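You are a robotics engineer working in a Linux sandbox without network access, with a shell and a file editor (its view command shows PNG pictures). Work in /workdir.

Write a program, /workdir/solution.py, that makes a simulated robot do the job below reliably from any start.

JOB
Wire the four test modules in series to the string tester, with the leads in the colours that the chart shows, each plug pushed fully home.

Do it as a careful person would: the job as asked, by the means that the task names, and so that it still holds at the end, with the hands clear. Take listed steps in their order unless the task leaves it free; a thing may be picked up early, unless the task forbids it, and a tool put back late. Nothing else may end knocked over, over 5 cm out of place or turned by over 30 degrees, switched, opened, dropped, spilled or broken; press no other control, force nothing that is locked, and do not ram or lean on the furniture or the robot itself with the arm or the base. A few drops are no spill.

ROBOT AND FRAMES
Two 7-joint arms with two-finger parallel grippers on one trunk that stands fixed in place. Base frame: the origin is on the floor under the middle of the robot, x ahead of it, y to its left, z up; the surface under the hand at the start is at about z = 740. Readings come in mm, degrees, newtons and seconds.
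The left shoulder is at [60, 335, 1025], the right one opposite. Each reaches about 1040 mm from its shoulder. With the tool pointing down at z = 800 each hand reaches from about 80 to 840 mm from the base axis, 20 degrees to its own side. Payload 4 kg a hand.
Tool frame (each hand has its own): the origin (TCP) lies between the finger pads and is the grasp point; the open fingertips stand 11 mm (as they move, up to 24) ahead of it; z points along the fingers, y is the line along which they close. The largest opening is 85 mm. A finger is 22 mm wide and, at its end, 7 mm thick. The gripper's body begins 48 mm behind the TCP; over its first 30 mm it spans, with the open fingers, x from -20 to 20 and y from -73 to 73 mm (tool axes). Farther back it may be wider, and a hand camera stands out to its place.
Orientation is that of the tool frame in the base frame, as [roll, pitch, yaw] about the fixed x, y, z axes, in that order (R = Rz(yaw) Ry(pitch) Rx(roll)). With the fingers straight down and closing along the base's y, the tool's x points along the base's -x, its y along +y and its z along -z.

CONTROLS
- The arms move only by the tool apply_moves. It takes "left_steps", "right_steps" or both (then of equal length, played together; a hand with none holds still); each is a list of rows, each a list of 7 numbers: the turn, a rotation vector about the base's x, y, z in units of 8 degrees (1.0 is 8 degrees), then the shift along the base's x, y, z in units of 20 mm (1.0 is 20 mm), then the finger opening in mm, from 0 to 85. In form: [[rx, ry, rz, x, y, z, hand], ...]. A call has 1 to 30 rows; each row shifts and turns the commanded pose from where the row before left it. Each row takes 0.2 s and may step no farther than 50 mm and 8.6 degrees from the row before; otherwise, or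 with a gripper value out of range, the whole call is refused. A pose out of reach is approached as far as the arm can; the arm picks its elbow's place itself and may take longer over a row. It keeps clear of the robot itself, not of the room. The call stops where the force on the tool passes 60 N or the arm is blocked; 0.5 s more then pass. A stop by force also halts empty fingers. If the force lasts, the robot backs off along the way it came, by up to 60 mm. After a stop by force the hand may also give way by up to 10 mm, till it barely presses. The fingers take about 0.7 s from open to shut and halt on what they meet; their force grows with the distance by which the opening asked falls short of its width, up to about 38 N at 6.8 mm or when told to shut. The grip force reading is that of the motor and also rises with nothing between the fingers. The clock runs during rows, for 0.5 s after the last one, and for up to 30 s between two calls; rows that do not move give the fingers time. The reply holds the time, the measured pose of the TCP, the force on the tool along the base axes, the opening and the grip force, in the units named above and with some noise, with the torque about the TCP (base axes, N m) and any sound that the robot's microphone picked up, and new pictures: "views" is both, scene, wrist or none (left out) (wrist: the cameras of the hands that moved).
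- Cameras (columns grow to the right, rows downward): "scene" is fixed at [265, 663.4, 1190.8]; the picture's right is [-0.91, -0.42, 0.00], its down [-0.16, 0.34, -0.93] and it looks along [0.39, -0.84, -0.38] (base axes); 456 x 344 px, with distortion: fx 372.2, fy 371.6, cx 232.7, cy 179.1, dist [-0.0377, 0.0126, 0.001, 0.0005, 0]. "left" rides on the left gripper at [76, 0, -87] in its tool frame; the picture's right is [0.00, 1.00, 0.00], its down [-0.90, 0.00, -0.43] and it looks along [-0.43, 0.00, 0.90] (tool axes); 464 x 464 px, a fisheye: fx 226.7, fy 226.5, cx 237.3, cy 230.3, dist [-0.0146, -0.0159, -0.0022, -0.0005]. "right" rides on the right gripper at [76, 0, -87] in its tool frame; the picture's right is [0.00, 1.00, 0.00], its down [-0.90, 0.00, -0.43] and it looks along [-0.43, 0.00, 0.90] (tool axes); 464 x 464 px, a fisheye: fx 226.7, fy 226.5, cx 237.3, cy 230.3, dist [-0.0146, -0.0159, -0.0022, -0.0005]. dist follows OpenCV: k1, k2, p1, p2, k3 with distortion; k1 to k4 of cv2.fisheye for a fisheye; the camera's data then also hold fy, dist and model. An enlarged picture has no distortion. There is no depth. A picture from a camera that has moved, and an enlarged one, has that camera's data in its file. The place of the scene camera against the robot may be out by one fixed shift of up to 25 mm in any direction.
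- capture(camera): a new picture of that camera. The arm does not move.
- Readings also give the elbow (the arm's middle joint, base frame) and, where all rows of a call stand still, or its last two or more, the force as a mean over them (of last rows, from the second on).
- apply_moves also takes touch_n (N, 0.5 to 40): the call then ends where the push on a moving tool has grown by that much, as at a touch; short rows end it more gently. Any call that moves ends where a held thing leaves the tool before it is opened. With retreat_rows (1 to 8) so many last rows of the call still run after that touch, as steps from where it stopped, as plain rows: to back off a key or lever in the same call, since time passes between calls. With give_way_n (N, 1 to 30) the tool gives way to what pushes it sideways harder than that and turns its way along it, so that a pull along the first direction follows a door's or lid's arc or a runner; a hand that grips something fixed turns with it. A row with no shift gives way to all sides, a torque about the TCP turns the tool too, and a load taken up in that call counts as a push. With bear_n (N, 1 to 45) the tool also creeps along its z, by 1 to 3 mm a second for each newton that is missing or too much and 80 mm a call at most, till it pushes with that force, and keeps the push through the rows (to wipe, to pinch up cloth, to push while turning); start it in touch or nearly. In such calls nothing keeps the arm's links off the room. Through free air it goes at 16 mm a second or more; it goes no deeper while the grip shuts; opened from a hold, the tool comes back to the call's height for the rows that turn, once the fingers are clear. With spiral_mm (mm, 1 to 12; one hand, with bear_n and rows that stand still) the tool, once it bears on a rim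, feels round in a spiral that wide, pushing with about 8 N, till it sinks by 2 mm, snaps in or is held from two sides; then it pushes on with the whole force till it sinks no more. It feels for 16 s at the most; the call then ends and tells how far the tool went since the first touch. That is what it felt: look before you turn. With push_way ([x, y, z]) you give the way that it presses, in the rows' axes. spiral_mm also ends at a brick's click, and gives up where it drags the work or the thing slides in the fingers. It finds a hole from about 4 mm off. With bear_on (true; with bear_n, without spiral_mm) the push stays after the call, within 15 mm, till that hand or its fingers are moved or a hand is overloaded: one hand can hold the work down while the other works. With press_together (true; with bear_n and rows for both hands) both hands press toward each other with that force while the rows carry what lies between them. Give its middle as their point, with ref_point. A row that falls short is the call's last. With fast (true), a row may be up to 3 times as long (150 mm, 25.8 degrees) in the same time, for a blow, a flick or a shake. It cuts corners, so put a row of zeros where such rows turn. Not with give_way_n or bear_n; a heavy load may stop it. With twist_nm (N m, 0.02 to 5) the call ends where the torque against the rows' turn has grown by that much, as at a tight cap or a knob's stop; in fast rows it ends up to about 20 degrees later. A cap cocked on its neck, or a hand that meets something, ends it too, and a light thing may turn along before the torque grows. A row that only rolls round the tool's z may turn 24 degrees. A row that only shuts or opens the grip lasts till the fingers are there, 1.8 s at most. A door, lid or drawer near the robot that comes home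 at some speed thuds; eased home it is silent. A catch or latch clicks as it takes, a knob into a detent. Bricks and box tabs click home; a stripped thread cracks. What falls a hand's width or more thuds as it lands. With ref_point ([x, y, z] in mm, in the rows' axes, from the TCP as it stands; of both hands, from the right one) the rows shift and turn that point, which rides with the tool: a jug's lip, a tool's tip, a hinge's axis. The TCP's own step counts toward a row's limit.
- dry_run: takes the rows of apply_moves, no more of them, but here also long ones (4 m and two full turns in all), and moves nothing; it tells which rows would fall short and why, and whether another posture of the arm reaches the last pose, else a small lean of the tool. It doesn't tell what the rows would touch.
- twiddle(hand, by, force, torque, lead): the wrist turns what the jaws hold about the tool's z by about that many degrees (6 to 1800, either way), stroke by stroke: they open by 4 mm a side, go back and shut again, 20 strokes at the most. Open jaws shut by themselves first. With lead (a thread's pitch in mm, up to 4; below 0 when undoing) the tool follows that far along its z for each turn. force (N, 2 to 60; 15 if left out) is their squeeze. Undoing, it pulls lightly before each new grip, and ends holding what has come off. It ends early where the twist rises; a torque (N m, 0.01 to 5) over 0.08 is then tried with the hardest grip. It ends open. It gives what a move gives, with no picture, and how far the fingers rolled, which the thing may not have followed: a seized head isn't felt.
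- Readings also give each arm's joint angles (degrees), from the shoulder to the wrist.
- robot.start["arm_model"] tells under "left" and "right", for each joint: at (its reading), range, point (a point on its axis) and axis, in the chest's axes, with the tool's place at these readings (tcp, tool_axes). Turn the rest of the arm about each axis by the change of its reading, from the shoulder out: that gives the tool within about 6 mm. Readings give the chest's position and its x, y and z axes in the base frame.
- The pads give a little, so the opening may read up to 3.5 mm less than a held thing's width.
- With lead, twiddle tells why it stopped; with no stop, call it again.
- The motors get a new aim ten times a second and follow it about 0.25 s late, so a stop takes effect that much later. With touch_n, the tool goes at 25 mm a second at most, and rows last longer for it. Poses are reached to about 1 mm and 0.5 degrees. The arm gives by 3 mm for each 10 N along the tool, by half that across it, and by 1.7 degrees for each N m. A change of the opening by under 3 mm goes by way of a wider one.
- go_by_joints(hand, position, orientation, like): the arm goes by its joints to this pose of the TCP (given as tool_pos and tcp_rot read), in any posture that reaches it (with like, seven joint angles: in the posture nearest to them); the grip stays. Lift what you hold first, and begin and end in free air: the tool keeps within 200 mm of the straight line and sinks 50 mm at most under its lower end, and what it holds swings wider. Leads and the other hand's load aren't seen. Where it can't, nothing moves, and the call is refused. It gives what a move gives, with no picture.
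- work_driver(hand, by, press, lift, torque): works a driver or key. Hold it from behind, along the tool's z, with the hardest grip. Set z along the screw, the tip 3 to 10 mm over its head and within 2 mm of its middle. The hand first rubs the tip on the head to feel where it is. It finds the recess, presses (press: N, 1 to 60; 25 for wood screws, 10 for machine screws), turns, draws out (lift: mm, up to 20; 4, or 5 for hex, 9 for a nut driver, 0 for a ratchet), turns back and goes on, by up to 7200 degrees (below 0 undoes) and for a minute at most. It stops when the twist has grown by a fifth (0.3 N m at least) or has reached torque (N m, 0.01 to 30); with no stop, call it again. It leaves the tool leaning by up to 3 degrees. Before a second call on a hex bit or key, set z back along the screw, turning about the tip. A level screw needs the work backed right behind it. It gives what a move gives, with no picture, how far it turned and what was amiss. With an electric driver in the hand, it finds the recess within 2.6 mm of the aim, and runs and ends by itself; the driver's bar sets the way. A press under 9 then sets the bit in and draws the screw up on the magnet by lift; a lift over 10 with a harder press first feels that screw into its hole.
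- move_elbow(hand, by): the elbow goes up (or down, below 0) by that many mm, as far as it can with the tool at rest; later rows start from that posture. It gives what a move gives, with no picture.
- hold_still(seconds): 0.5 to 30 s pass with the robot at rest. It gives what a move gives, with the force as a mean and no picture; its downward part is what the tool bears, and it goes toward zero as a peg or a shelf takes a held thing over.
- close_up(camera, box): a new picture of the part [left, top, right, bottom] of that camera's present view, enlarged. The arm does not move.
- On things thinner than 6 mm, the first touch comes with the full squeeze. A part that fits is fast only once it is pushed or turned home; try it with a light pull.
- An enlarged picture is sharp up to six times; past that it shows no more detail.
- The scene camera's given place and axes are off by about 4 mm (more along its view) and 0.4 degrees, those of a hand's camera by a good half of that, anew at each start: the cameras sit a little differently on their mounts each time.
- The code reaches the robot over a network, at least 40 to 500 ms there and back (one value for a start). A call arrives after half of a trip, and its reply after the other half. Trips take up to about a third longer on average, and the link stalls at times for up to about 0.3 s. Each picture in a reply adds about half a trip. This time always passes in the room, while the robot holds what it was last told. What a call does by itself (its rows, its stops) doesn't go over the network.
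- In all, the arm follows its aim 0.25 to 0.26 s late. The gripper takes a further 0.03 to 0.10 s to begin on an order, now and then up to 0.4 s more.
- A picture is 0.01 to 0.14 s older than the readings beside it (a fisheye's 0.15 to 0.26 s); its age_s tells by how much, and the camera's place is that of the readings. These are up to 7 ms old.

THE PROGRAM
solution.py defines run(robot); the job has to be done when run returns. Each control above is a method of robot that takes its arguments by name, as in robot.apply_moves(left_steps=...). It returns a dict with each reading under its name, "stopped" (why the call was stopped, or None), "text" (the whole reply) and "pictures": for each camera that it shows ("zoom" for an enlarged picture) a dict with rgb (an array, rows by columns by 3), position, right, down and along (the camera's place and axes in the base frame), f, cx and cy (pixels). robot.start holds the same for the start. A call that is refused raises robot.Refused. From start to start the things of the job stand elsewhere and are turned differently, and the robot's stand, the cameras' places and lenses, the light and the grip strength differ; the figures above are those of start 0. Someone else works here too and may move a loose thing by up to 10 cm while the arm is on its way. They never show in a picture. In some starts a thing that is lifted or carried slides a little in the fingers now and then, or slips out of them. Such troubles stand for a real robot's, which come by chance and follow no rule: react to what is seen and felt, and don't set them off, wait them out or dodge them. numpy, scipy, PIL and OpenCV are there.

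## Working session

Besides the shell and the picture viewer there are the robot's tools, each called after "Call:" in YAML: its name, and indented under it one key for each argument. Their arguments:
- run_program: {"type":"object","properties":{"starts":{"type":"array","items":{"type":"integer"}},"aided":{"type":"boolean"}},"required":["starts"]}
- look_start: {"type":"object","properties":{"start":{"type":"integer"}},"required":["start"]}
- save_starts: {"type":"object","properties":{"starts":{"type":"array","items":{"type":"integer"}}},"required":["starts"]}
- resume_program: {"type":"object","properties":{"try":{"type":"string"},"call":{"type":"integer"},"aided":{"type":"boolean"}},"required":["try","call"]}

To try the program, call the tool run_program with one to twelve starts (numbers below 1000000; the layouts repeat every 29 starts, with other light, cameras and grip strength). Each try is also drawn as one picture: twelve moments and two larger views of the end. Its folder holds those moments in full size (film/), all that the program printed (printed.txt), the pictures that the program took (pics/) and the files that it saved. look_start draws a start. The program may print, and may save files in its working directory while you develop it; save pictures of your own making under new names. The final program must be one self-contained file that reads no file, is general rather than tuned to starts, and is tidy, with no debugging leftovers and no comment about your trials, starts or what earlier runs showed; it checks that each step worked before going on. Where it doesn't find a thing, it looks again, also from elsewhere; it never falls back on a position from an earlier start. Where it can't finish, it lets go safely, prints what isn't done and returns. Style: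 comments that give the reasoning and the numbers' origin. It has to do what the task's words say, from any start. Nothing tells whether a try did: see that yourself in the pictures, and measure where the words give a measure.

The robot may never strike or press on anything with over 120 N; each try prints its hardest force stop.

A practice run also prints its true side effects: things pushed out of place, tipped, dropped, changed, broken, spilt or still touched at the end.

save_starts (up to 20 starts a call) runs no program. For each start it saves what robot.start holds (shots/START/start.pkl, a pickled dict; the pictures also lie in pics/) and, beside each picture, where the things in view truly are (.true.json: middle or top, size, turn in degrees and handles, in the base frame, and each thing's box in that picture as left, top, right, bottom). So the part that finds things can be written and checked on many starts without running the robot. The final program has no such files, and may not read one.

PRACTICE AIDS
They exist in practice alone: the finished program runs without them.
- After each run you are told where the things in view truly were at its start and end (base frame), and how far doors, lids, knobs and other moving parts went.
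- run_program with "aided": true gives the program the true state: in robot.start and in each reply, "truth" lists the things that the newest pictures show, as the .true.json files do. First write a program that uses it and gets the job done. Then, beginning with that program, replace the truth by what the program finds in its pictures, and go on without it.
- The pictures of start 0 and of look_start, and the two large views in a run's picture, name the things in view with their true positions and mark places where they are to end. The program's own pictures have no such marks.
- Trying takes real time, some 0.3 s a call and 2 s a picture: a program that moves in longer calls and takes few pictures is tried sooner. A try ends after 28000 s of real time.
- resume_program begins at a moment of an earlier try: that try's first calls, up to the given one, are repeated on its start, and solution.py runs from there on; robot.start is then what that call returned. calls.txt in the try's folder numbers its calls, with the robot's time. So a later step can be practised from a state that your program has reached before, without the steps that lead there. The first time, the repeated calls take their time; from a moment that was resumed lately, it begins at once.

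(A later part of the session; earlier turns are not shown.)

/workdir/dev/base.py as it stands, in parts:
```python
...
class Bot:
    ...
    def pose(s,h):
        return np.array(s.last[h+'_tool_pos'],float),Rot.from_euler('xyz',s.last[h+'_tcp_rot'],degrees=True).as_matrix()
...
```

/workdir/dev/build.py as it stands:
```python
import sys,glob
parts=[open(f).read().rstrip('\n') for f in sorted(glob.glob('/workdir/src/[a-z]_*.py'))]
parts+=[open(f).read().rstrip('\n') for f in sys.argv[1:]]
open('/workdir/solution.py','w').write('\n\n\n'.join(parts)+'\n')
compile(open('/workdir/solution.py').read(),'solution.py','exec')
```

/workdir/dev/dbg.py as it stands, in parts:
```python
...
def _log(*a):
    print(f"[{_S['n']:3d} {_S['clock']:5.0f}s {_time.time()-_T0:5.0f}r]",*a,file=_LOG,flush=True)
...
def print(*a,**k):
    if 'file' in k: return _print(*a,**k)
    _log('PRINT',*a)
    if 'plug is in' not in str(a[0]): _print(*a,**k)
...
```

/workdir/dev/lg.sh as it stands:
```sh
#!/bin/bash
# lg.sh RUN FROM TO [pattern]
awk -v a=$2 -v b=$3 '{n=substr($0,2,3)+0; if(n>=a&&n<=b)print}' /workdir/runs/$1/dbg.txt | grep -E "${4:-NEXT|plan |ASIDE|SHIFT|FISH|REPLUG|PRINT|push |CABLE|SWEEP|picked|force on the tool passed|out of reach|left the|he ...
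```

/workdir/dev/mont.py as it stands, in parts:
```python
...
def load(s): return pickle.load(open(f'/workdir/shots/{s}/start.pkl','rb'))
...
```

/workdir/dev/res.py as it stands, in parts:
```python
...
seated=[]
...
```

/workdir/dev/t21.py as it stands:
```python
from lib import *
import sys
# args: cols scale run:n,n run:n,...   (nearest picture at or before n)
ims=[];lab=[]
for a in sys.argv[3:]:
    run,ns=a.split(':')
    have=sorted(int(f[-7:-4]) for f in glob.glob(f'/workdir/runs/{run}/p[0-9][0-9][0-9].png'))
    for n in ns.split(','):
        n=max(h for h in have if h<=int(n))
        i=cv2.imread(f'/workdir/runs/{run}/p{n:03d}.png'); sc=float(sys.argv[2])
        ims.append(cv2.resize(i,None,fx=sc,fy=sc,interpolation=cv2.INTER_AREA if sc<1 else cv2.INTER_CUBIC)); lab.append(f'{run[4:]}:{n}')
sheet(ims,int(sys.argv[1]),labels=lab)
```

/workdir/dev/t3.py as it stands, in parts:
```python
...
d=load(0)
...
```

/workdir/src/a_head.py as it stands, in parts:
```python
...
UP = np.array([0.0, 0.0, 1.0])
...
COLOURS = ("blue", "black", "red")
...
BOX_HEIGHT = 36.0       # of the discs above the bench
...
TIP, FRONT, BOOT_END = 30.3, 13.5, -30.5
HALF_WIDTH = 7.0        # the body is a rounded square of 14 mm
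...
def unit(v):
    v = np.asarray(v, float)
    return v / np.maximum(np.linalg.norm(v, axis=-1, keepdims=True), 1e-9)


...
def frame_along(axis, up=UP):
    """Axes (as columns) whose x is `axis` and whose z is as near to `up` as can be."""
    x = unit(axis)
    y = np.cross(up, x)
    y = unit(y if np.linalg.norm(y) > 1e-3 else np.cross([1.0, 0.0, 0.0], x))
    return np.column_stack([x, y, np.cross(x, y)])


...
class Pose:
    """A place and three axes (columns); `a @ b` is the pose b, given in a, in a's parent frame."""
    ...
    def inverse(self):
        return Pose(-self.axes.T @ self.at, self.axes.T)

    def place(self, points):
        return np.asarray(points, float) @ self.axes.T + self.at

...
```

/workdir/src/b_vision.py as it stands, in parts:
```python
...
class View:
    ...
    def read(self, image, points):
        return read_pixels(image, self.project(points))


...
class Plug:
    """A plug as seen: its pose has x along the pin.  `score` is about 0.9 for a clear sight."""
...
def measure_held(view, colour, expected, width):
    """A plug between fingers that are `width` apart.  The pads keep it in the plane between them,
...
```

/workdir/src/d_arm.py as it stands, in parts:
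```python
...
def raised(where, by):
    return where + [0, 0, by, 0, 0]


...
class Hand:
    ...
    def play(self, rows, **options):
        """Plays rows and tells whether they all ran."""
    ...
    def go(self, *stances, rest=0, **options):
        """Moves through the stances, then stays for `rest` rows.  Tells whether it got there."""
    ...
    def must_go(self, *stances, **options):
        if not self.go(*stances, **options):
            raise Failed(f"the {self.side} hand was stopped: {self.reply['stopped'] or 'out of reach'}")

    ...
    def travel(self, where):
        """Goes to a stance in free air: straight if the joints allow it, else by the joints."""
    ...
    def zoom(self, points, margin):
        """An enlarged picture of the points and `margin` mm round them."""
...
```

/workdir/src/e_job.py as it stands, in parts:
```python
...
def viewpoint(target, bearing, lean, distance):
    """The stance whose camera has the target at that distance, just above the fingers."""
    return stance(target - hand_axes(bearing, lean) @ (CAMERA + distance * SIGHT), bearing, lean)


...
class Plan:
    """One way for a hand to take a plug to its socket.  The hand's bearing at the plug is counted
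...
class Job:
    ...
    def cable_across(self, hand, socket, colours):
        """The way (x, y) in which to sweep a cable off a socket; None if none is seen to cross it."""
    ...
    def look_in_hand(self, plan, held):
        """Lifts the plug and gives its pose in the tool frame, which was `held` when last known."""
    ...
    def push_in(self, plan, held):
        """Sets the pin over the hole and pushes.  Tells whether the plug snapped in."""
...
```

View /workdir/view/a.png

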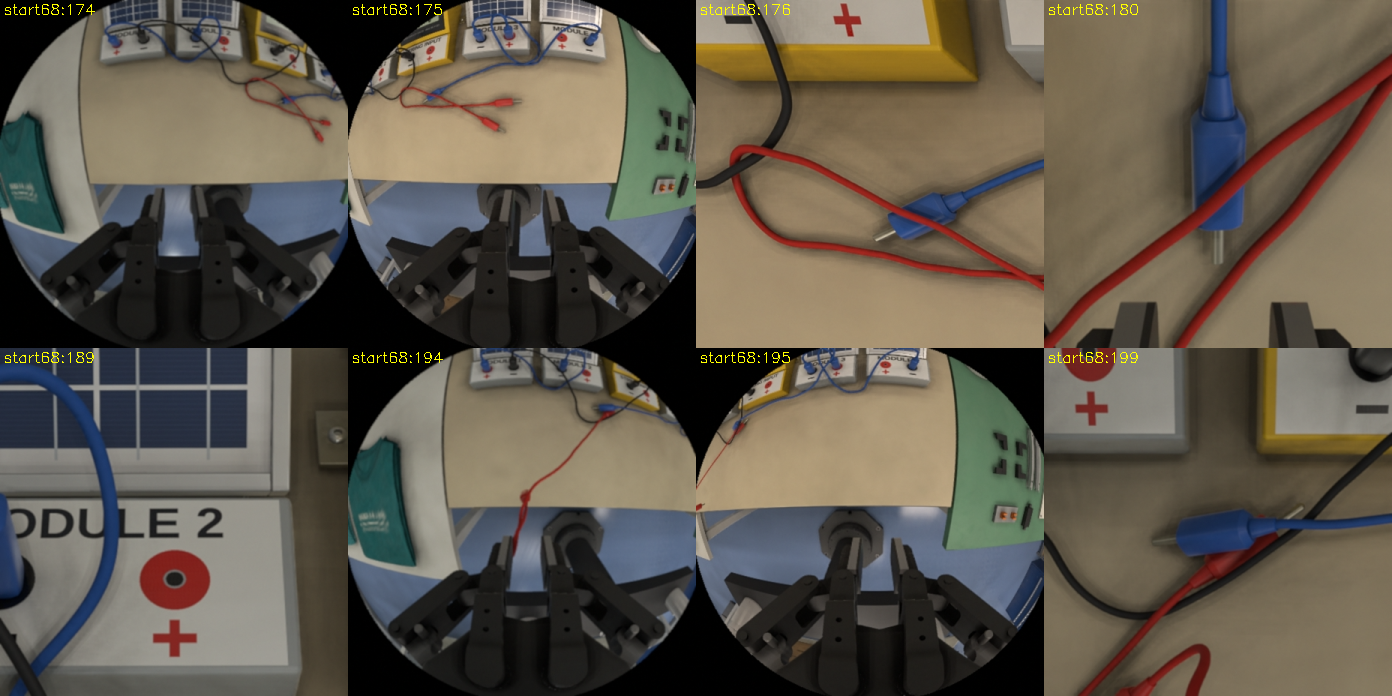

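```bash
cd /workdir; cat > dev/t40.py <<'EOF'
import glob,re,sys
for f in sorted(sum([glob.glob(f'/workdir/runs/{r}_*/dbg.txt') for r in sys.argv[1:]],[])):
    L=open(f).read().split('\n'); cur=None
    for l in L+['NEXT']:
        if 'NEXT' in l:
            if cur and (cur['cl']>0.2 or any(k in cur['ev'] for k in ('PRINT','False'))) and 'picked' in cur['ev']: print(f[14:25],cur['n'],cur['col'],cur['cl'],cur['ev'][:230])
            m=re.search(r'\[ *(\d+).*NEXT (\w+).*clutter ([\d.]+)',l)
            cur=m and dict(n=m[1],col=m[2],cl=float(m[3]),ev='')
        elif cur:
            if 'picked' in l: cur['ev']+=f" picked@{l[1:4]} w{re.search(r'w ([0-9.]+)',l)[1]} dz{re.search(r'(-?[0-9.]+) *\] \(',l)[1]} b{l.split(', ')[-1][:-1]};"
            if 'push ' in l: cur['ev']+=' T' if 'True' in l else ' False'
            if 'SWEEP' in l: cur['ev']+=' sw'
            if 'PRINT' in l: cur['ev']+=' PRINT '+l.split('again:')[-1][:42]
EOF
python3 dev/t40.py 023 024 028
```

```text
023_start46 165 blue 0.05  picked@172 w12.9 dz-0.06 b4.5; False PRINT  the plug does not sit well in the fingers
023_start46 253 blue 0.0  picked@260 w15.7 dz-1.25 b2.3; sw sw sw False sw sw sw T sw sw sw T
023_start46 400 blue 0.63  picked@407 w14.1 dz0.25 b4.5; False sw T
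023_start46 550 blue 0.05  picked@558 w13.8 dz-0.61 b4.5; sw sw sw False sw sw sw T
023_start46 619 blue 0.21  picked@627 w16.0 dz-0.48 b2.3; False sw False sw T
023_start50 113 black 0.0  picked@122 w14.1 dz0.93 b4.5; False sw T
024_start51 204 blue 0.0  picked@211 w14.0 dz-1.45 b4.5; False sw False sw False sw sw T
024_start52 68 red 0.05  picked@ 77 w14.1 dz0.65 b4.5; False sw PRINT  the plug does not sit well in the fingers
024_start53 218 blue 0.0  picked@225 w14.0 dz-1.4 b4.5; sw sw sw False sw False sw False sw sw sw False PRINT  the plug does not go home
024_start53 322 blue 0.0  picked@330 w13.9 dz-0.57 b4.5; False sw T
024_start54 150 blue 0.05  picked@159 w13.8 dz-0.47 b2.3; sw False sw PRINT  the plug does not sit well in the fingers
024_start54 236 blue 0.05  picked@244 w16.3 dz1.51 b2.3; sw False sw False sw False sw False PRINT  the plug does not go home
024_start54 313 blue 0.0  picked@321 w13.8 dz0.82 b4.5; sw False sw False PRINT  the plug does not sit well in the fingers
024_start54 424 blue 0.19  picked@433 w14.1 dz-0.78 b2.3; PRINT  the plug does not sit well in the fingers
024_start57 192 black 0.0  picked@201 w13.9 dz-0.54 b2.3; False sw T
028_start61 209 red 0.05  picked@217 w13.9 dz0.78 b5.3; PRINT  the plug does not sit well in the fingers
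028_start64 231 red 0.05  picked@239 w14.0 dz-0.21 b5.3; sw sw sw PRINT  the plug does not sit well in the fingers
028_start65 106 blue 0.0  picked@115 w13.9 dz1.25 b2.5; sw False sw False sw False sw False PRINT  the plug does not go home
028_start66 91 blue 0.31  picked@100 w14.1 dz0.25 b2.5; T
028_start66 133 black 0.08  picked@141 w15.8 dz-0.1 b2.5; False sw T
028_start68 176 blue 0.4  picked@183 w14.3 dz3. b2.5; PRINT  the left hand was stopped: stopped in row
028_start68 390 red 0.0  picked@399 w14.0 dz1.28 b5.3; PRINT  the left hand was stopped: stopped in row
028_start68 414 red 0.0  picked@422 w14.2 dz-1.3 b5.3; PRINT  the left hand was stopped: stopped in row
028_start68 466 red 0.05  picked@474 w15.8 dz0.06 b2.5; PRINT  the left hand was stopped: stopped in row
028_start68 490 red 0.0  picked@498 w15.6 dz-0.81 b2.5; PRINT  the left hand was stopped: stopped in row
028_start68 514 red 0.0  picked@523 w15.5 dz0.83 b5.3; PRINT  the left hand was stopped: stopped in row PRINT [534  1127s  1432r] PRINT Stopped, as tryi
028_start69 180 red 0.05  picked@188 w14.1 dz0.62 b5.3; False sw T
028_start71 156 blue 0.0  picked@165 w13.9 dz0.22 b5.3; sw False sw False sw False sw False PRINT  the plug does not go home
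028_start71 278 blue 0.19  picked@288 w13.9 dz-0.98 b5.3; sw False PRINT  the plug does not sit well in the fingers
028_start71 317 blue 0.05  picked@325 w14.2 dz0.9 b5.3; sw False sw False sw False sw T
```

```bash
cd /workdir; W=180 dev/lg.sh 028_start65 104 200 "NEXT|plan |PRINT|push |CABLE|SWEEP|picked|first touch|proud"; echo; W=180 dev/lg.sh 028_start71 154 250 "NEXT|plan |PRINT|push |CABLE|SWEEP|picked|first touch|proud"; for r in 028_start65 028_start71; do ls runs/$r/p*.png | sed 's#.*/p##; s/.png//' | awk '$1>104&&$1<230' | tr '\n' ' '; echo; done
```

```text
[106] NEXT blue[628.4 -63.5 747. ] b112 p0 s0.94 err[ 0.4  1.5 -0. ] module 3 - clutter 0.00 swept 0.0
[107]   plan module 3 - right 66 0 [633. -77. 767. 293.  24.] repose
[108]   CABLE module 3 - [-0.38  0.92]
[115]   picked w 13.9 err [0.89 0.96 1.25] (66, 2.5)
[121]   SWEEP [-0.4  0.9]
[129]    >> apply_moves the right tool went since the first touch: [-0.4, -1.0, -12.2] | stopped in row 3 (right hand): it sank and bears again, or is held from two sides
[129]   push False off [1.01 0.29 4.38] F [-0.1, -0.6, 0.7] w 13.9  [793.0]
[133]   CABLE module 3 - [-0.77  0.64]
[136]   SWEEP [-0.8  0.6]
[144]    >> apply_moves the right tool went since the first touch: [-0.2, -0.5, -13.3] | stopped in row 3 (right hand): it sank and bears again, or is held from two sides
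[144]   push False off [1.38 0.28 3.03] F [-1.7, -0.1, 2.1] w 13.9  [793.0]
[148]   CABLE module 3 - [-0.77  0.64]
[151]   SWEEP [-0.8  0.6]
[158]    >> apply_moves the right tool went since the first touch: [1.8, 0.3, -5.5]
[158]   push False off [2.03 0.63 0.74] F [-6.0, -2.7, 8.6] w 13.9  [792.0]
[162]   CABLE module 3 - [-0.79  0.62]
[165]   SWEEP [-0.8  0.6]
[173]    >> apply_moves the right tool went since the first touch: [0.3, -0.5, -13.3] | stopped in row 3 (right hand): it sank and bears again, or is held from two sides
[173]   push False off [1.16 0.25 2.56] F [0.4, 0.6, 0.3] w 13.9  [792.0]
[180]   proud module 3 - None []
[180] PRINT Trying again: the plug does not go home
[186] NEXT black[540.6 157.  747. ] b62 p0 s0.93 err[ 0.6  2.  -1. ] tester - clutter 0.00 swept 0.3
[187]   plan tester - left 66 0 [534. 144. 767. 242.  24.] repose
[195]   picked w 15.6 err [-0.76 -0.02  1.19] (66, 5.3)

[156] NEXT blue[586.8  57.9 747.5] b93 p0 s0.85 err[0.8 3.9 0.5] module 3 - clutter 0.00 swept 0.4
[157]   plan module 3 - right 66 0 [587.  41. 768. 274.  24.] repose
[158]   CABLE module 3 - [-0.32  0.95]
[165]   picked w 13.9 err [-0.33 -1.11  0.22] (66, 5.3)
[171]   SWEEP [-0.3  0.9]
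[178]    >> apply_moves the right tool went since the first touch: [0.1, -1.0, -13.1] | stopped in row 3 (right hand): it sank and bears again, or is held from two sides
[178]   push False off [ 0.43 -0.29  2.4 ] F [-0.2, -0.6, -0.2] w 13.9  [793.0]
[182]   CABLE module 3 - [-0.47  0.88]
[185]   SWEEP [-0.5  0.9]
[192]    >> apply_moves the right tool went since the first touch: [0.4, -0.3, -13.0] | stopped in row 3 (right hand): it sank and bears again, or is held from two sides
[192]   push False off [ 1.12 -0.28  1.21] F [-0.5, -0.5, 1.2] w 13.9  [793.0]
[196]   CABLE module 3 - [-0.47  0.88]
[199]   SWEEP [-0.5  0.9]
[207]    >> apply_moves the right tool went since the first touch: [0.7, -0.1, -8.5] | stopped in row 3 (right hand): it sank and bears again, or is held from two sides
[207]   push False off [ 0.68 -0.2   1.77] F [-0.5, -0.6, 1.8] w 13.9  [793.0]
[211]   CABLE module 3 - [-0.5   0.87]
[214]   SWEEP [-0.5  0.9]
[221]    >> apply_moves the right tool went since the first touch: [0.8, -0.1, -13.4] | stopped in row 3 (right hand): it sank and bears again, or is held from two sides
[221]   push False off [ 0.96 -0.23  1.51] F [0.3, 0.0, -0.3] w 13.9  [792.0]
[228]   proud module 3 - None []
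[228] PRINT Trying again: the plug does not go home
[234] NEXT red[ 541.2 -178.7  747.5] b-69 p0 s0.96 err[1.2 1.3 0.5] tester + clutter 0.00 swept 1.1
[235]   plan tester + right 66 0 [ 536. -167.  768.  471.   24.] repose
[243]   picked w 13.8 err [0.37 0.17 0.17] (66, 5.3)
[250]    >> apply_moves the right tool went since the first touch: [-0.4, -0.5, -16.0] | heard: snap | stopped in row 3 (right hand): it sank and bears again, or is held from two s
[250]   push True off [ 0.09 -0.13 -0.44] F [1.2, 0.1, 0.5] w 13.8 SNAP [790.0]
105 106 107 108 112 118 124 125 132 133 139 140 147 148 154 155 161 162 168 169 180 185 186 187 188 192 198 204 207 208 209 210 213 219 226 228 229 
105 111 113 114 115 116 118 124 131 133 134 135 136 140 146 152 155 156 157 158 162 168 174 175 181 182 188 189 195 196 202 203 210 211 217 218 228 
```

```bash
cd /workdir/dev; python3 t21.py 5 0.62 028_start65:105,108,125,133,140,148,155,162,169,180 028_start71:155,158,175,182,189,196,203,211,218,228
```

```text
(no output)
```

View /workdir/view/a.png

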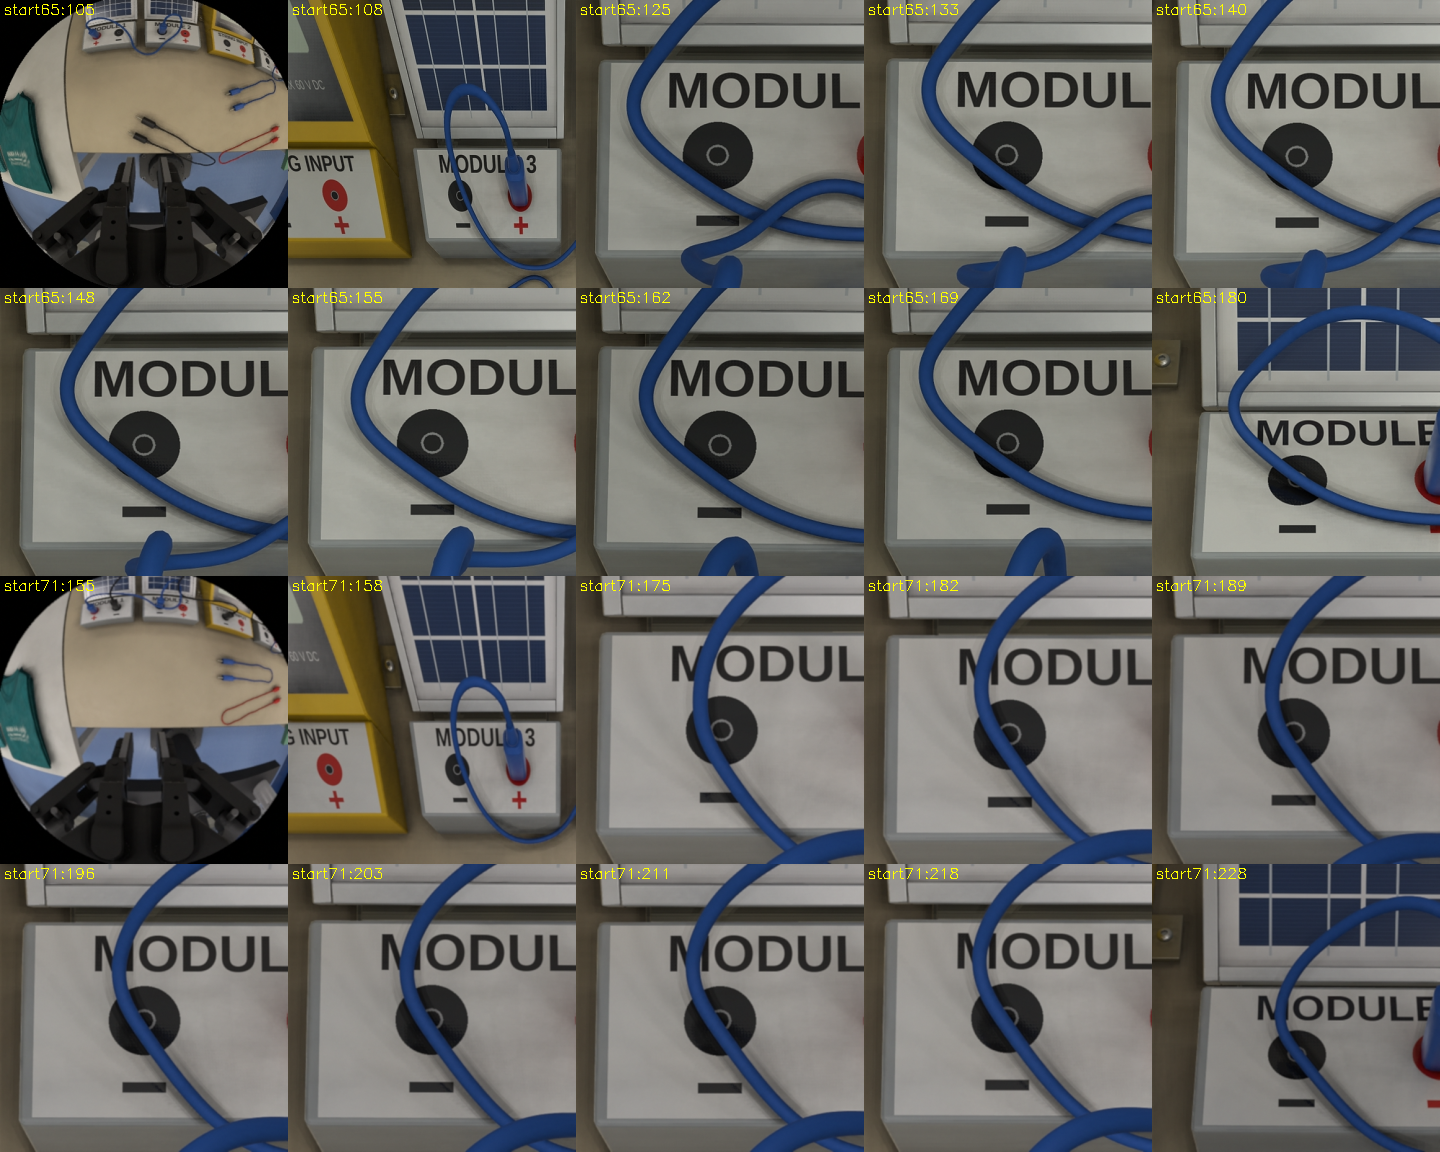

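```bash
cd /workdir; W=220 dev/lg.sh 028_start65 116 168 ">>|bear from|SWEEP"; echo; W=220 dev/lg.sh 028_start71 166 215 ">>|bear from|SWEEP"; sed -n 119,123p runs/028_start65/calls.txt | cut -c1-400;  W=160 dev/lg.sh 028_start65 186 400 "NEXT|PRINT|push |CABLE|SWEEP|proud"| tail -22
```

```text
[120]    >> apply_moves stopped in row 1 (right hand): the force on the tool changed by as much as was asked
[121]    bear from [ 729.3 -201.   818.5]
[121]   SWEEP [-0.4  0.9]
[129]    >> apply_moves the right tool went since the first touch: [-0.4, -1.0, -12.2] | stopped in row 3 (right hand): it sank and bears again, or is held from two sides
[129]    bear from [ 747.91 -185.41  778.11]
[135]    >> apply_moves stopped in row 1 (right hand): the force on the tool changed by as much as was asked
[136]    >> apply_moves stopped in row 3 (right hand): the force on the tool changed by as much as was asked
[136]    bear from [ 732.2 -198.8  819.5]
[136]   SWEEP [-0.8  0.6]
[144]    >> apply_moves the right tool went since the first touch: [-0.2, -0.5, -13.3] | stopped in row 3 (right hand): it sank and bears again, or is held from two sides
[144]    bear from [ 748.58 -184.58  778.35]
[150]    >> apply_moves stopped in row 1 (right hand): the force on the tool changed by as much as was asked
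[151]    >> apply_moves stopped in row 4 (right hand): the force on the tool changed by as much as was asked
[151]    bear from [ 732.5 -200.8  818.4]
[151]   SWEEP [-0.8  0.6]
[158]    >> apply_moves the right tool went since the first touch: [1.8, 0.3, -5.5]
[158]    bear from [ 748.33 -184.95  779.21]
[164]    >> apply_moves stopped in row 1 (right hand): the force on the tool changed by as much as was asked
[165]    >> apply_moves stopped in row 4 (right hand): the force on the tool changed by as much as was asked
[165]    bear from [ 732.9 -195.9  815.7]
[165]   SWEEP [-0.8  0.6]

[171]    >> apply_moves stopped in row 7 (right hand): the force on the tool changed by as much as was asked
[171]    bear from [ 679.2 -100.1  819.9]
[171]   SWEEP [-0.3  0.9]
[178]    >> apply_moves the right tool went since the first touch: [0.1, -1.0, -13.1] | stopped in row 3 (right hand): it sank and bears again, or is held from two sides
[178]    bear from [697.89 -85.26 780.35]
[184]    >> apply_moves stopped in row 1 (right hand): the force on the tool changed by as much as was asked
[185]    >> apply_moves stopped in row 3 (right hand): the force on the tool changed by as much as was asked
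[185]    bear from [ 684.  -101.5  819.1]
[185]   SWEEP [-0.5  0.9]
[192]    >> apply_moves the right tool went since the first touch: [0.4, -0.3, -13.0] | stopped in row 3 (right hand): it sank and bears again, or is held from two sides
[192]    bear from [698.33 -84.84 779.32]
[198]    >> apply_moves stopped in row 1 (right hand): the force on the tool changed by as much as was asked
[199]    >> apply_moves stopped in row 4 (right hand): the force on the tool changed by as much as was asked
[199]    bear from [ 682.3 -100.5  817.9]
[199]   SWEEP [-0.5  0.9]
[207]    >> apply_moves the right tool went since the first touch: [0.7, -0.1, -8.5] | stopped in row 3 (right hand): it sank and bears again, or is held from two sides
[207]    bear from [697.62 -85.31 779.32]
[213]    >> apply_moves stopped in row 1 (right hand): the force on the tool changed by as much as was asked
[214]    >> apply_moves stopped in row 6 (right hand): the force on the tool changed by as much as was asked
[214]    bear from [ 684.4 -101.5  817. ]
[214]   SWEEP [-0.5  0.9]
119 235.2 s apply_moves
120 236.5 s apply_moves
121 240.0 s apply_moves
122 242.4 s apply_moves
123 245.9 s apply_moves
[251]   push True off [0.39 0.34 0.42] F [0.7, -0.4, 1.0] w 13.9 SNAP [790.0]
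[254]   proud module 3 - 0.9349424606730281 [[748.0, -185.0, 790.0]]
[258] NEXT blue[645.5 -73.5 747. ] b154 p0 s0.98 err[ 0.5  0.5 -0. ] module 2 + clutter 0.20 swept 0.0
[274]   push True off [-0.19  0.22 -0.28] F [-0.3, 0.4, 0.5] w 14.0 SNAP [790.0]
[277]   proud module 2 + -0.4468202485514894 [[748.0, 75.0, 790.0]]
[281] NEXT red[ 541.  -278.3  747. ] b-70 p0 s1.03 err[ 1.   0.7 -0. ] tester + clutter 0.00 swept 0.0
[296]   push True off [-0.45 -0.03 -0.28] F [1.4, 0.0, 0.5] w 14.0 SNAP [790.0]
[299]   proud tester + -0.300290038723233 [[748.0, -80.0, 790.0]]
[303] NEXT red[ 499.6 -290.4  747. ] b-121 p0 s1.01 err[ 1.6  0.6 -0. ] module 4 + clutter 0.00 swept 0.0
[318]   push True off [ 1.26 -0.11 -0.47] F [1.1, -0.3, 0.6] w 14.1 SNAP [790.0]
[321]   proud module 4 + 0.09489505078124694 [[748.0, -325.0, 790.0]]
[324]   proud module 4 - -0.8648006974074178 [[748.0, -375.0, 790.0]]
[326]   proud module 4 + 0.6053399506582764 [[748.0, -325.0, 790.0]]
[328]   proud module 3 + 0.15523751429145705 [[748.0, -235.0, 790.0]]
[331]   proud module 3 - -0.49766183462304525 [[748.0, -184.0, 790.0]]
[334]   proud tester + 0.0751578440075491 [[748.0, -80.0, 790.0]]
[337]   proud tester - None [[748.0, -30.0, 790.0]]
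[342]   proud tester - 0.13778176879145576 [[748.0, -30.0, 790.0]]
[344]   proud module 2 + -0.5003920218160829 [[748.0, 75.0, 790.0]]
[346]   proud module 2 - -1.1374791508707176 [[748.0, 125.0, 790.0]]
[348]   proud module 1 - 0.7501824692924401 [[748.0, 215.0, 790.0]]
[350]   proud module 1 + -0.32371722979655715 [[748.0, 265.0, 790.0]]
```

```bash
cd /workdir; cat dev/res.py; ls -t dev/*.py | head -12; grep -c SWEEP runs/028*/dbg.txt; grep -B3 SWEEP runs/028*/dbg.txt | grep -A2 "stopped in row" | grep -B2 SWEEP | grep stopped | sed 's/.*start//; s/\/dbg.txt//; s/(.*//' | awk '{printf "%s %s | ", $1, $NF}'
```

```text
# python3 dev/res.py RUN CALL [extra tail]  -> solution.py that carries on from that call
import sys,pickle,re,subprocess,numpy as np,json,glob
run,n=sys.argv[1],int(sys.argv[2])
eyes,at,axes=pickle.load(open(f'/workdir/runs/{run}/cal.pkl','rb'))
st=pickle.load(open(f'/workdir/shots/{int(run.split("start")[1])%29}/start.pkl','rb'))
keep={k:st[k] for k in ('arm_model','chest position','chest axes')}
seated=[]
for l in open(f'/workdir/runs/{run}/dbg.txt'):
    m=re.match(r'\[ *(\d+) .*proud (module \d .|tester .)',l)
    if m and int(m[1])<=n and 'None' not in l: seated.append(m[2])
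js=lambda o:json.dumps(o,default=lambda a:np.asarray(a).tolist())
open('/tmp/res_tail.py','w').write(f'''
_R=_json.loads({js([eyes,at,axes,keep,seated])!r}); _S['verbose']=True
_init=Job.__init__
def _init2(j,r):
    o=dict(r.hold_still(seconds=0.5)); o['pictures']={{s:r.capture(camera=s)['pictures'][s] for s in HANDS}}
    r.start={{**_R[3],**o}}; _init(j,r)
    for h in j.hands:
        h.stance[3]=nearest_turn(h.stance[3],360); h.mount=Pose(*_R[0][h.side]['mount']); h.gain=np.array(_R[0][h.side]['gain'])
    j.rig=Rig(Pose(_R[1],_R[2]),np.array([1,0,0,1,0,1,0,1,1,0.]))
    for lead,link in zip(j.leads,CHART):
        for s in link[1:]:
            if s in _R[4]: lead.ends.pop(); lead.sockets=link[1:]; j.rig.seated[s]=link[0]
Job.__init__=_init2
''')
subprocess.run(['python3','/workdir/dev/build.py','/workdir/dev/dbg.py','/tmp/res_tail.py']+sys.argv[3:])
print(seated)
dev/t40.py
dev/dbg.py
dev/e40.py
dev/res.py
dev/t24.py
dev/ed.py
dev/t23.py
dev/t22.py
dev/t21.py
dev/t20.py
dev/t17.py
dev/t16.py
runs/028_start58/dbg.txt:4
runs/028_start59/dbg.txt:0
runs/028_start61/dbg.txt:1
runs/028_start63/dbg.txt:1
runs/028_start64/dbg.txt:7
runs/028_start65/dbg.txt:5
runs/028_start66/dbg.txt:4
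runs/028_start67/dbg.txt:0
runs/028_start68/dbg.txt:1
runs/028_start69/dbg.txt:3
runs/028_start70/dbg.txt:2
runs/028_start71/dbg.txt:10
58-[ 3 | 58-[218 7 | 58-[225 5 | 58-[231 1 | 61-[173 8 | 63-[186 1 | 64-[107 1 | 64-[181 6 | 64-[188 7 | 64-[194 1 | 64-[245 6 | 64-[252 5 | 64-[258 1 | 65-[120 1 | 65-[136 3 | 65-[151 4 | 65-[165 4 | 65-[242 1 | 66-[154 1 | 66-[184 6 | 66-[191 4 | 66-[198 5 | 68-[269 1 | 69-[167 7 | 69-[202 8 | 69-[229 10 | 70-[283 7 | 70-[337 5 | 71-[ 1 | 71-[171 7 | 71-[185 3 | 71-[199 4 | 71-[214 6 | 71-[294 3 | 71-[331 5 | 71-[344 3 | 71-[359 5 | 71-[374 3 | 
```

```bash
cd /workdir; cat > dev/x1.py <<'EOF'
def _prep(j,socket,colour,side):
    hand=j.hands[side=='right']; other=j.hands[side!='right']; hand.opening=0
    lay=Pose(j.rig.sockets[socket]+[-130,0,HALF_WIDTH-BOX_HEIGHT],frame_along([0,hand.outward,0]))
    plan=Plan(j.rig,hand,Plug(colour,lay,0.0),socket,66,2.5,360,0)
    hole=j.rig.sockets[socket]
    other.travel(viewpoint(hole,360+70*other.outward,35,330)) if 0 else None
    expected=hand.pose@plan.held
    view=hand.zoom(expected.place([[TIP,0,0],[BOOT_END,0,0]]),12)
    held=hand.pose.inverse()@measure_held(view,colour,expected,hand.width).pose
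    return hand,other,plan,held,hole
def _work(j):
    socket='module 3 -'
    hand,other,plan,held,hole=_prep(j,socket,'blue','right')
    _S['verbose']=False
    tip=held.place([TIP,0,0])
    def rep(t): _log('X',t,'tip',(hand.pose.place(tip)-hole).round(1),'F',hand.reply['right_force'],hand.reply['stopped'])
    over=raised(plan.seated(held),TIP-FRONT)
    way=unit([-0.77,0.64,0]); beside=6*np.cross(UP,way)
    start=over+[*(-16*way+beside),0,0]
    hand.must_go(raised(start,29),raised(start,6),rest=2); rep('above')
    hand.go(raised(start,-3),touch_n=2); rep('touch')
    hand.play([[0]*7]*3); rep('rest')
    other.zoom(hole+20*UP,70)
    for i in range(9):
        hand.play([[0,0,0,*(way*8/20),0]]+[[0]*7]*2); rep(i)
        other.zoom(hole+20*UP,70)
    j.look_in_hand(plan,held); j.cable_across(hand,socket,COLOURS); other.zoom(hole+20*UP,70)
Job.work=_work
Job.clear_off=lambda j:None
EOF
python3 dev/res.py 028_start65 133 dev/x1.py
```

```text
['module 3 +', 'module 4 -', 'module 2 -', 'module 1 +']
```

Call:
resume_program:
  try: "028_start65"
  call: 133
  aided: true

```text
start 65: the program ran to its end; ended at 289 s after 34 calls; force stops 0; side effects: link lead1 b is still touched; picture: runs/029_start65/film.png
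truly, at the start (base frame, mm): black tester lead middle [454.0, 41.0, 733.0]; black banana plug middle [503.0, 175.0, 748.0], turned -28.0 degrees; black banana plug middle [540.0, 155.0, 748.0], turned -28.0 degrees; red tester lead middle [471.0, -152.0, 741.0]; red banana plug middle [501.0, -294.0, 747.0], turned -169.0 degrees; red banana plug middle [540.0, -279.0, 747.0], turned -169.0 degrees; blue link lead middle [684.0, 178.0, 743.0]; blue banana plug middle [634.0, 285.0, 747.0], turned 165.0 degrees; blue banana plug middle [672.0, 302.0, 747.0], turned 152.0 degrees; blue link lead middle [656.0, -184.0, 743.0]; blue banana plug middle [589.0, -81.0, 747.0], turned 165.0 degrees; blue banana plug middle [628.0, -65.0, 747.0], turned 157.0 degrees; blue link lead middle [673.0, -275.0, 744.0]; blue banana plug middle [612.0, -376.0, 747.0], turned 101.0 degrees; blue banana plug middle [649.0, -395.0, 747.0], turned 14.0 degrees
truly, at the end (base frame, mm): black tester lead middle [454.0, 41.0, 733.0]; black banana plug middle [503.0, 175.0, 748.0], turned -28.0 degrees; black banana plug middle [540.0, 155.0, 748.0], turned -28.0 degrees; red tester lead middle [471.0, -152.0, 741.0]; red banana plug middle [501.0, -294.0, 747.0], turned -169.0 degrees; red banana plug middle [540.0, -279.0, 747.0], turned -169.0 degrees; blue link lead middle [735.0, 165.0, 805.0]; blue banana plug middle [748.0, 265.0, 790.0], turned 72.0 degrees; blue banana plug middle [748.0, 125.0, 790.0], turned 1.0 degrees; blue link lead middle [608.0, -164.0, 789.0]; blue banana plug middle [572.0, -45.0, 747.0], turned 4.0 degrees; blue banana plug middle [593.0, -138.0, 834.0], turned -3.0 degrees; blue link lead middle [733.0, -255.0, 805.0]; blue banana plug middle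 [748.0, -375.0, 790.0], turned 179.0 degrees; blue banana plug middle [748.0, -234.0, 790.0], turned -178.0 degrees; folded teal t-shirt middle [491.0, 628.0, 769.0], turned -89.0 degrees
real 232
```

```bash
cd /workdir; grep -E " X |CABLE|held" runs/029_start65/dbg.txt | cut -c1-170; cd dev; ns=$(ls ../runs/029_start65/p0*.png | sed 's#.*/p0*##; s/.png//' | tail -n +4 | tr '\n' ',' | sed 's/,$//'); echo $ns; python3 t21.py 5 0.6 029_start65:$ns
```

```text
[  4   262s   193r]   held [-1.44  0.12 -1.17] [0.   3.46 0.67] blue[ 644.6 -184.3  835.4] b-178 p-58 s0.97 err[-0.4 -0.3  0.4]
[  5   265s   196r] X above tip [  8.5 -14.8   4.9] F [0.3, 0.1, -0.4] None
[  6   266s   197r] X touch tip [  9.1 -14.8   0.3] F [1.0, 0.3, 0.3] stopped in row 1 (right hand): the force on the tool changed by as much as was asked; the commanded 
[  7   267s   198r] X rest tip [  9.1 -14.8   0.3] F [-1.2, 0.2, 0.3] None
[  9   269s   200r] X 0 tip [  2.4 -10.8   0.2] F [0.4, -1.9, 3.0] None
[ 11   270s   202r] X 1 tip [-3.3 -5.4  0.1] F [0.3, -0.6, 2.7] None
[ 13   272s   204r] X 2 tip [-9.4 -1.2  0.1] F [1.3, -1.1, 3.4] None
[ 15   273s   207r] X 3 tip [-15.1   4.7  -0.1] F [0.7, 0.0, 3.0] None
[ 17   274s   209r] X 4 tip [-22.3   9.8  -0.5] F [0.8, -1.3, 1.7] None
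[ 19   276s   211r] X 5 tip [-27.6  14.8  -0.5] F [-0.5, -0.9, 1.3] None
[ 21   277s   214r] X 6 tip [-34.   20.5  -0.8] F [0.7, 0.8, 0.7] None
[ 23   279s   216r] X 7 tip [-40.8  24.4   0. ] F [-1.3, -1.4, 1.0] None
[ 25   280s   219r] X 8 tip [-45.7  29.7  -0.6] F [0.4, -0.4, 0.0] None
[ 29   288s   229r]   held [-0.37 -0.05 -2.51] [ 0.   11.65  0.27] blue[ 592.5 -137.9  833.8] b-176 p-70 s0.96 err[-0.5  0.1 -0.2]
[ 30   288s   230r]   CABLE module 3 - [0.44 0.9 ]
8,10,12,14,16,18,20,22,24,26,29,30,31,32,33,34
```

View /workdir/view/a.png

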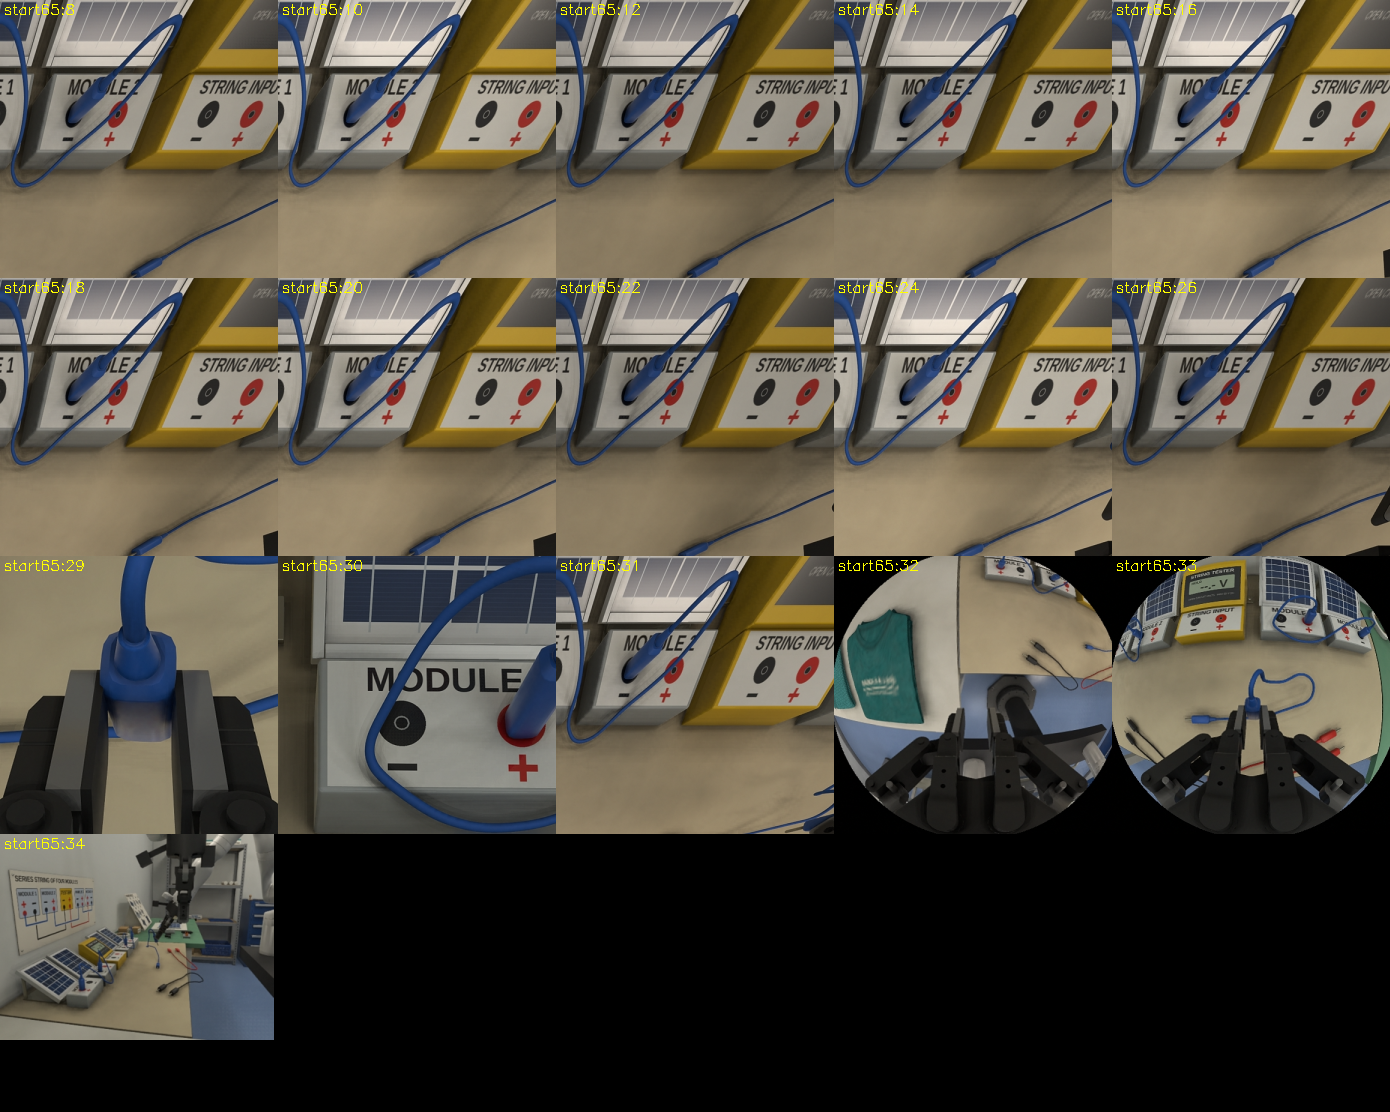

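```bash
cd /workdir; cat > dev/t41.py <<'EOF'
import glob,re,sys,collections
C=collections.defaultdict(lambda:[0,0,0,0])
for f in sorted(sum([glob.glob(f'/workdir/runs/{r}_*/dbg.txt') for r in sys.argv[1:]],[])):
    sock=None; seen=set(); order=[]
    for l in open(f):
        m=re.search(r'plan (module \d .|tester .) (left|right) \d+ -?\d+ \[ *\S+ +\S+ +\S+ +(\S+)',l)
        if m: sock=m[1]; b=m[3]
        if 'picked' in l and sock not in order: C[sock][0]+=1; order.append(sock); seen.add((sock,b))
        if 'SWEEP' in l:
            C[sock][2]+=1
            if ('s',sock) not in seen: C[sock][1]+=1; seen.add(('s',sock))
        if 'push False' in l: C[sock][3]+=1
    B={s:b for s,b in seen if s!='s'}
    if len(sys.argv)==2: print(f[-15:-8],' '.join(s.replace('module ','').replace('tester ','T').replace(' ','')+':'+B[s][:-1]+('*' if ('s',s) in seen else '') for s in order))
print('socket: picks, with sweep, sweeps, failed pushes')
for k in sorted(C): print(k,C[k])
EOF
python3 dev/t41.py 028 | head -12;  python3 dev/t41.py 023 024 028; python3 -c "
import pickle;s=pickle.load(open('shots/0/start.pkl','rb'));print(s['arm_model']['left']['range'],s['arm_model']['right']['range'])"
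```

```text
start58 3+:418 4-:419 3-:270* 2+:298 T-:289 1-:305 2-:241 1+:281 T+:483* 4+:419
start59 3+:447 4-:426 T+:441 4+:403 3-:280 2+:283 2-:295 1+:316 T-:304 1-:322
start61 2-:291 1+:305 T-:273 1-:295 3-:267 2+:301* T+:419 4+:405 3+:412 4-:393
start63 3+:435 4-:421 2-:281 1+:306 T-:284 1-:305 3-:259 2+:301* T+:424 4+:418
start64 2-:283 1+:294 3-:294 2+:303* 3+:430 4-:391 T-:262* 1-:293 T+:433* 4+:385
start65 3+:423 4-:416 2-:293 1+:298 3-:293* T-:242 1-:300 2+:336 T+:470 4+:419
start66 T+:430 4+:430 3-:293 2+:297 T-:290 1-:308* 3+:488* 4-:417 2-:288 1+:423
start67 T+:479 4+:446 3+:486 4-:471 3-:260 2+:264 T-:237 1-:278 2-:294 1+:306
start68 3+:428 4-:422 2-:286 1+:308 T-:263 1-:293 3-:249 2+:291* T+:416
start69 3-:280 2+:288 2-:249 1+:287 T-:338 1-:324 T+:462* 4+:434* 3+:418* 4-:419
start70 T+:432 4+:360 3-:264 2+:286 2-:277 1+:312 T-:295 1-:298 3+:494* 4-:377*
start71 3+:417* 4-:413 2-:252 1+:276 1-:318 T-:339 3-:274* T+:471 4+:435 2+:329
socket: picks, with sweep, sweeps, failed pushes
module 1 + [28, 1, 2, 2]
module 1 - [28, 3, 3, 1]
module 2 + [28, 10, 12, 0]
module 2 - [28, 1, 24, 7]
module 3 + [28, 7, 20, 8]
module 3 - [28, 5, 26, 19]
module 4 + [27, 2, 2, 1]
module 4 - [28, 1, 1, 0]
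tester + [28, 9, 15, 1]
tester - [28, 5, 8, 2]
[[-175.0, 175.0], [-126.0, 126.0], [-175.0, 175.0], [2.0, 145.0], [-175.0, 175.0], [-117.0, 117.0], [-175.0, 175.0]] [[-175.0, 175.0], [-126.0, 126.0], [-175.0, 175.0], [2.0, 145.0], [-175.0, 175.0], [-117.0, 117.0], [-175.0, 175.0]]
```

```bash
cd /workdir; cat > dev/x2.py <<'EOF'
def _prep(j,socket,colour,side):
    hand=j.hands[side=='right']; hand.opening=0
    lay=Pose(j.rig.sockets[socket]+[-130,0,HALF_WIDTH-BOX_HEIGHT],frame_along([0,hand.outward,0]))
    plan=Plan(j.rig,hand,Plug(colour,lay,0.0),socket,66,2.5,360,0)
    expected=hand.pose@plan.held
    view=hand.zoom(expected.place([[TIP,0,0],[BOOT_END,0,0]]),12)
    held=hand.pose.inverse()@measure_held(view,colour,expected,hand.width).pose
    return hand,plan,held,j.rig.sockets[socket]
def _work(j):
    socket='module 3 -'
    hand,plan,held,hole=_prep(j,socket,'blue','right')
    _S['verbose']=False
    for k in range(2):
        tip=held.place([TIP,0,0])
        def rep(t): _log('X',t,'tip',(hand.pose.place(tip)-hole).round(1),'F',hand.reply['right_force'],hand.reply['stopped'])
        over=raised(plan.seated(held),TIP-FRONT)
        start=over+[6,-16,0,0,0]
        hand.must_go(raised(start,29),raised(start,6))
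        hand.go(raised(start,-3),touch_n=2); rep('touch')
        hand.play([[0,0,0,0,62/20/12,0,0]]*12,bear_n=2,push_way=[0,0,-1],touch_n=9); rep('swept')
        held=j.look_in_hand(plan,held); j.cable_across(hand,socket,COLOURS)
        if j.push_in(plan,held): break
        held=j.look_in_hand(plan,held); j.cable_across(hand,socket,COLOURS)
Job.work=_work
Job.clear_off=lambda j:None
EOF
python3 dev/res.py 028_start65 133 dev/x2.py
```

```text
['module 3 +', 'module 4 -', 'module 2 -', 'module 1 +']
```

Call:
resume_program:
  try: "028_start65"
  call: 133
  aided: true

```text
start 65: the program ran to its end; ended at 285 s after 18 calls; force stops 0; side effects: link lead1 b is still touched; picture: runs/030_start65/film.png
truly, at the start (base frame, mm): black tester lead middle [454.0, 41.0, 733.0]; black banana plug middle [503.0, 175.0, 748.0], turned -28.0 degrees; black banana plug middle [540.0, 155.0, 748.0], turned -28.0 degrees; red tester lead middle [471.0, -152.0, 741.0]; red banana plug middle [501.0, -294.0, 747.0], turned -169.0 degrees; red banana plug middle [540.0, -279.0, 747.0], turned -169.0 degrees; blue link lead middle [684.0, 178.0, 743.0]; blue banana plug middle [634.0, 285.0, 747.0], turned 165.0 degrees; blue banana plug middle [672.0, 302.0, 747.0], turned 152.0 degrees; blue link lead middle [656.0, -184.0, 743.0]; blue banana plug middle [589.0, -81.0, 747.0], turned 165.0 degrees; blue banana plug middle [628.0, -65.0, 747.0], turned 157.0 degrees; blue link lead middle [673.0, -275.0, 744.0]; blue banana plug middle [612.0, -376.0, 747.0], turned 101.0 degrees; blue banana plug middle [649.0, -395.0, 747.0], turned 14.0 degrees
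truly, at the end (base frame, mm): black tester lead middle [454.0, 41.0, 733.0]; black banana plug middle [503.0, 175.0, 748.0], turned -28.0 degrees; black banana plug middle [540.0, 155.0, 748.0], turned -28.0 degrees; red tester lead middle [471.0, -152.0, 741.0]; red banana plug middle [501.0, -294.0, 747.0], turned -169.0 degrees; red banana plug middle [540.0, -279.0, 747.0], turned -169.0 degrees; blue link lead middle [735.0, 165.0, 805.0]; blue banana plug middle [748.0, 265.0, 790.0], turned 72.0 degrees; blue banana plug middle [748.0, 125.0, 790.0], turned 1.0 degrees; blue link lead middle [723.0, -172.0, 783.0]; blue banana plug middle [599.0, -83.0, 747.0], turned -133.0 degrees; blue banana plug middle [748.0, -184.0, 790.0], turned -5.0 degrees; blue link lead middle [756.0, -259.0, 809.0]; blue banana plug middle [748.0, -375.0, 790.0], turned 179.0 degrees; blue banana plug middle [748.0, -235.0, 790.0], turned 131.0 degrees; folded teal t-shirt middle [491.0, 628.0, 769.0], turned -89.0 degrees
real 52
```

```bash
cd /workdir; python3 dev/res.py 028_start71 182 dev/x2.py
```

```text
['module 3 +', 'module 4 -', 'module 2 -', 'module 1 +', 'module 1 -', 'tester -']
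```

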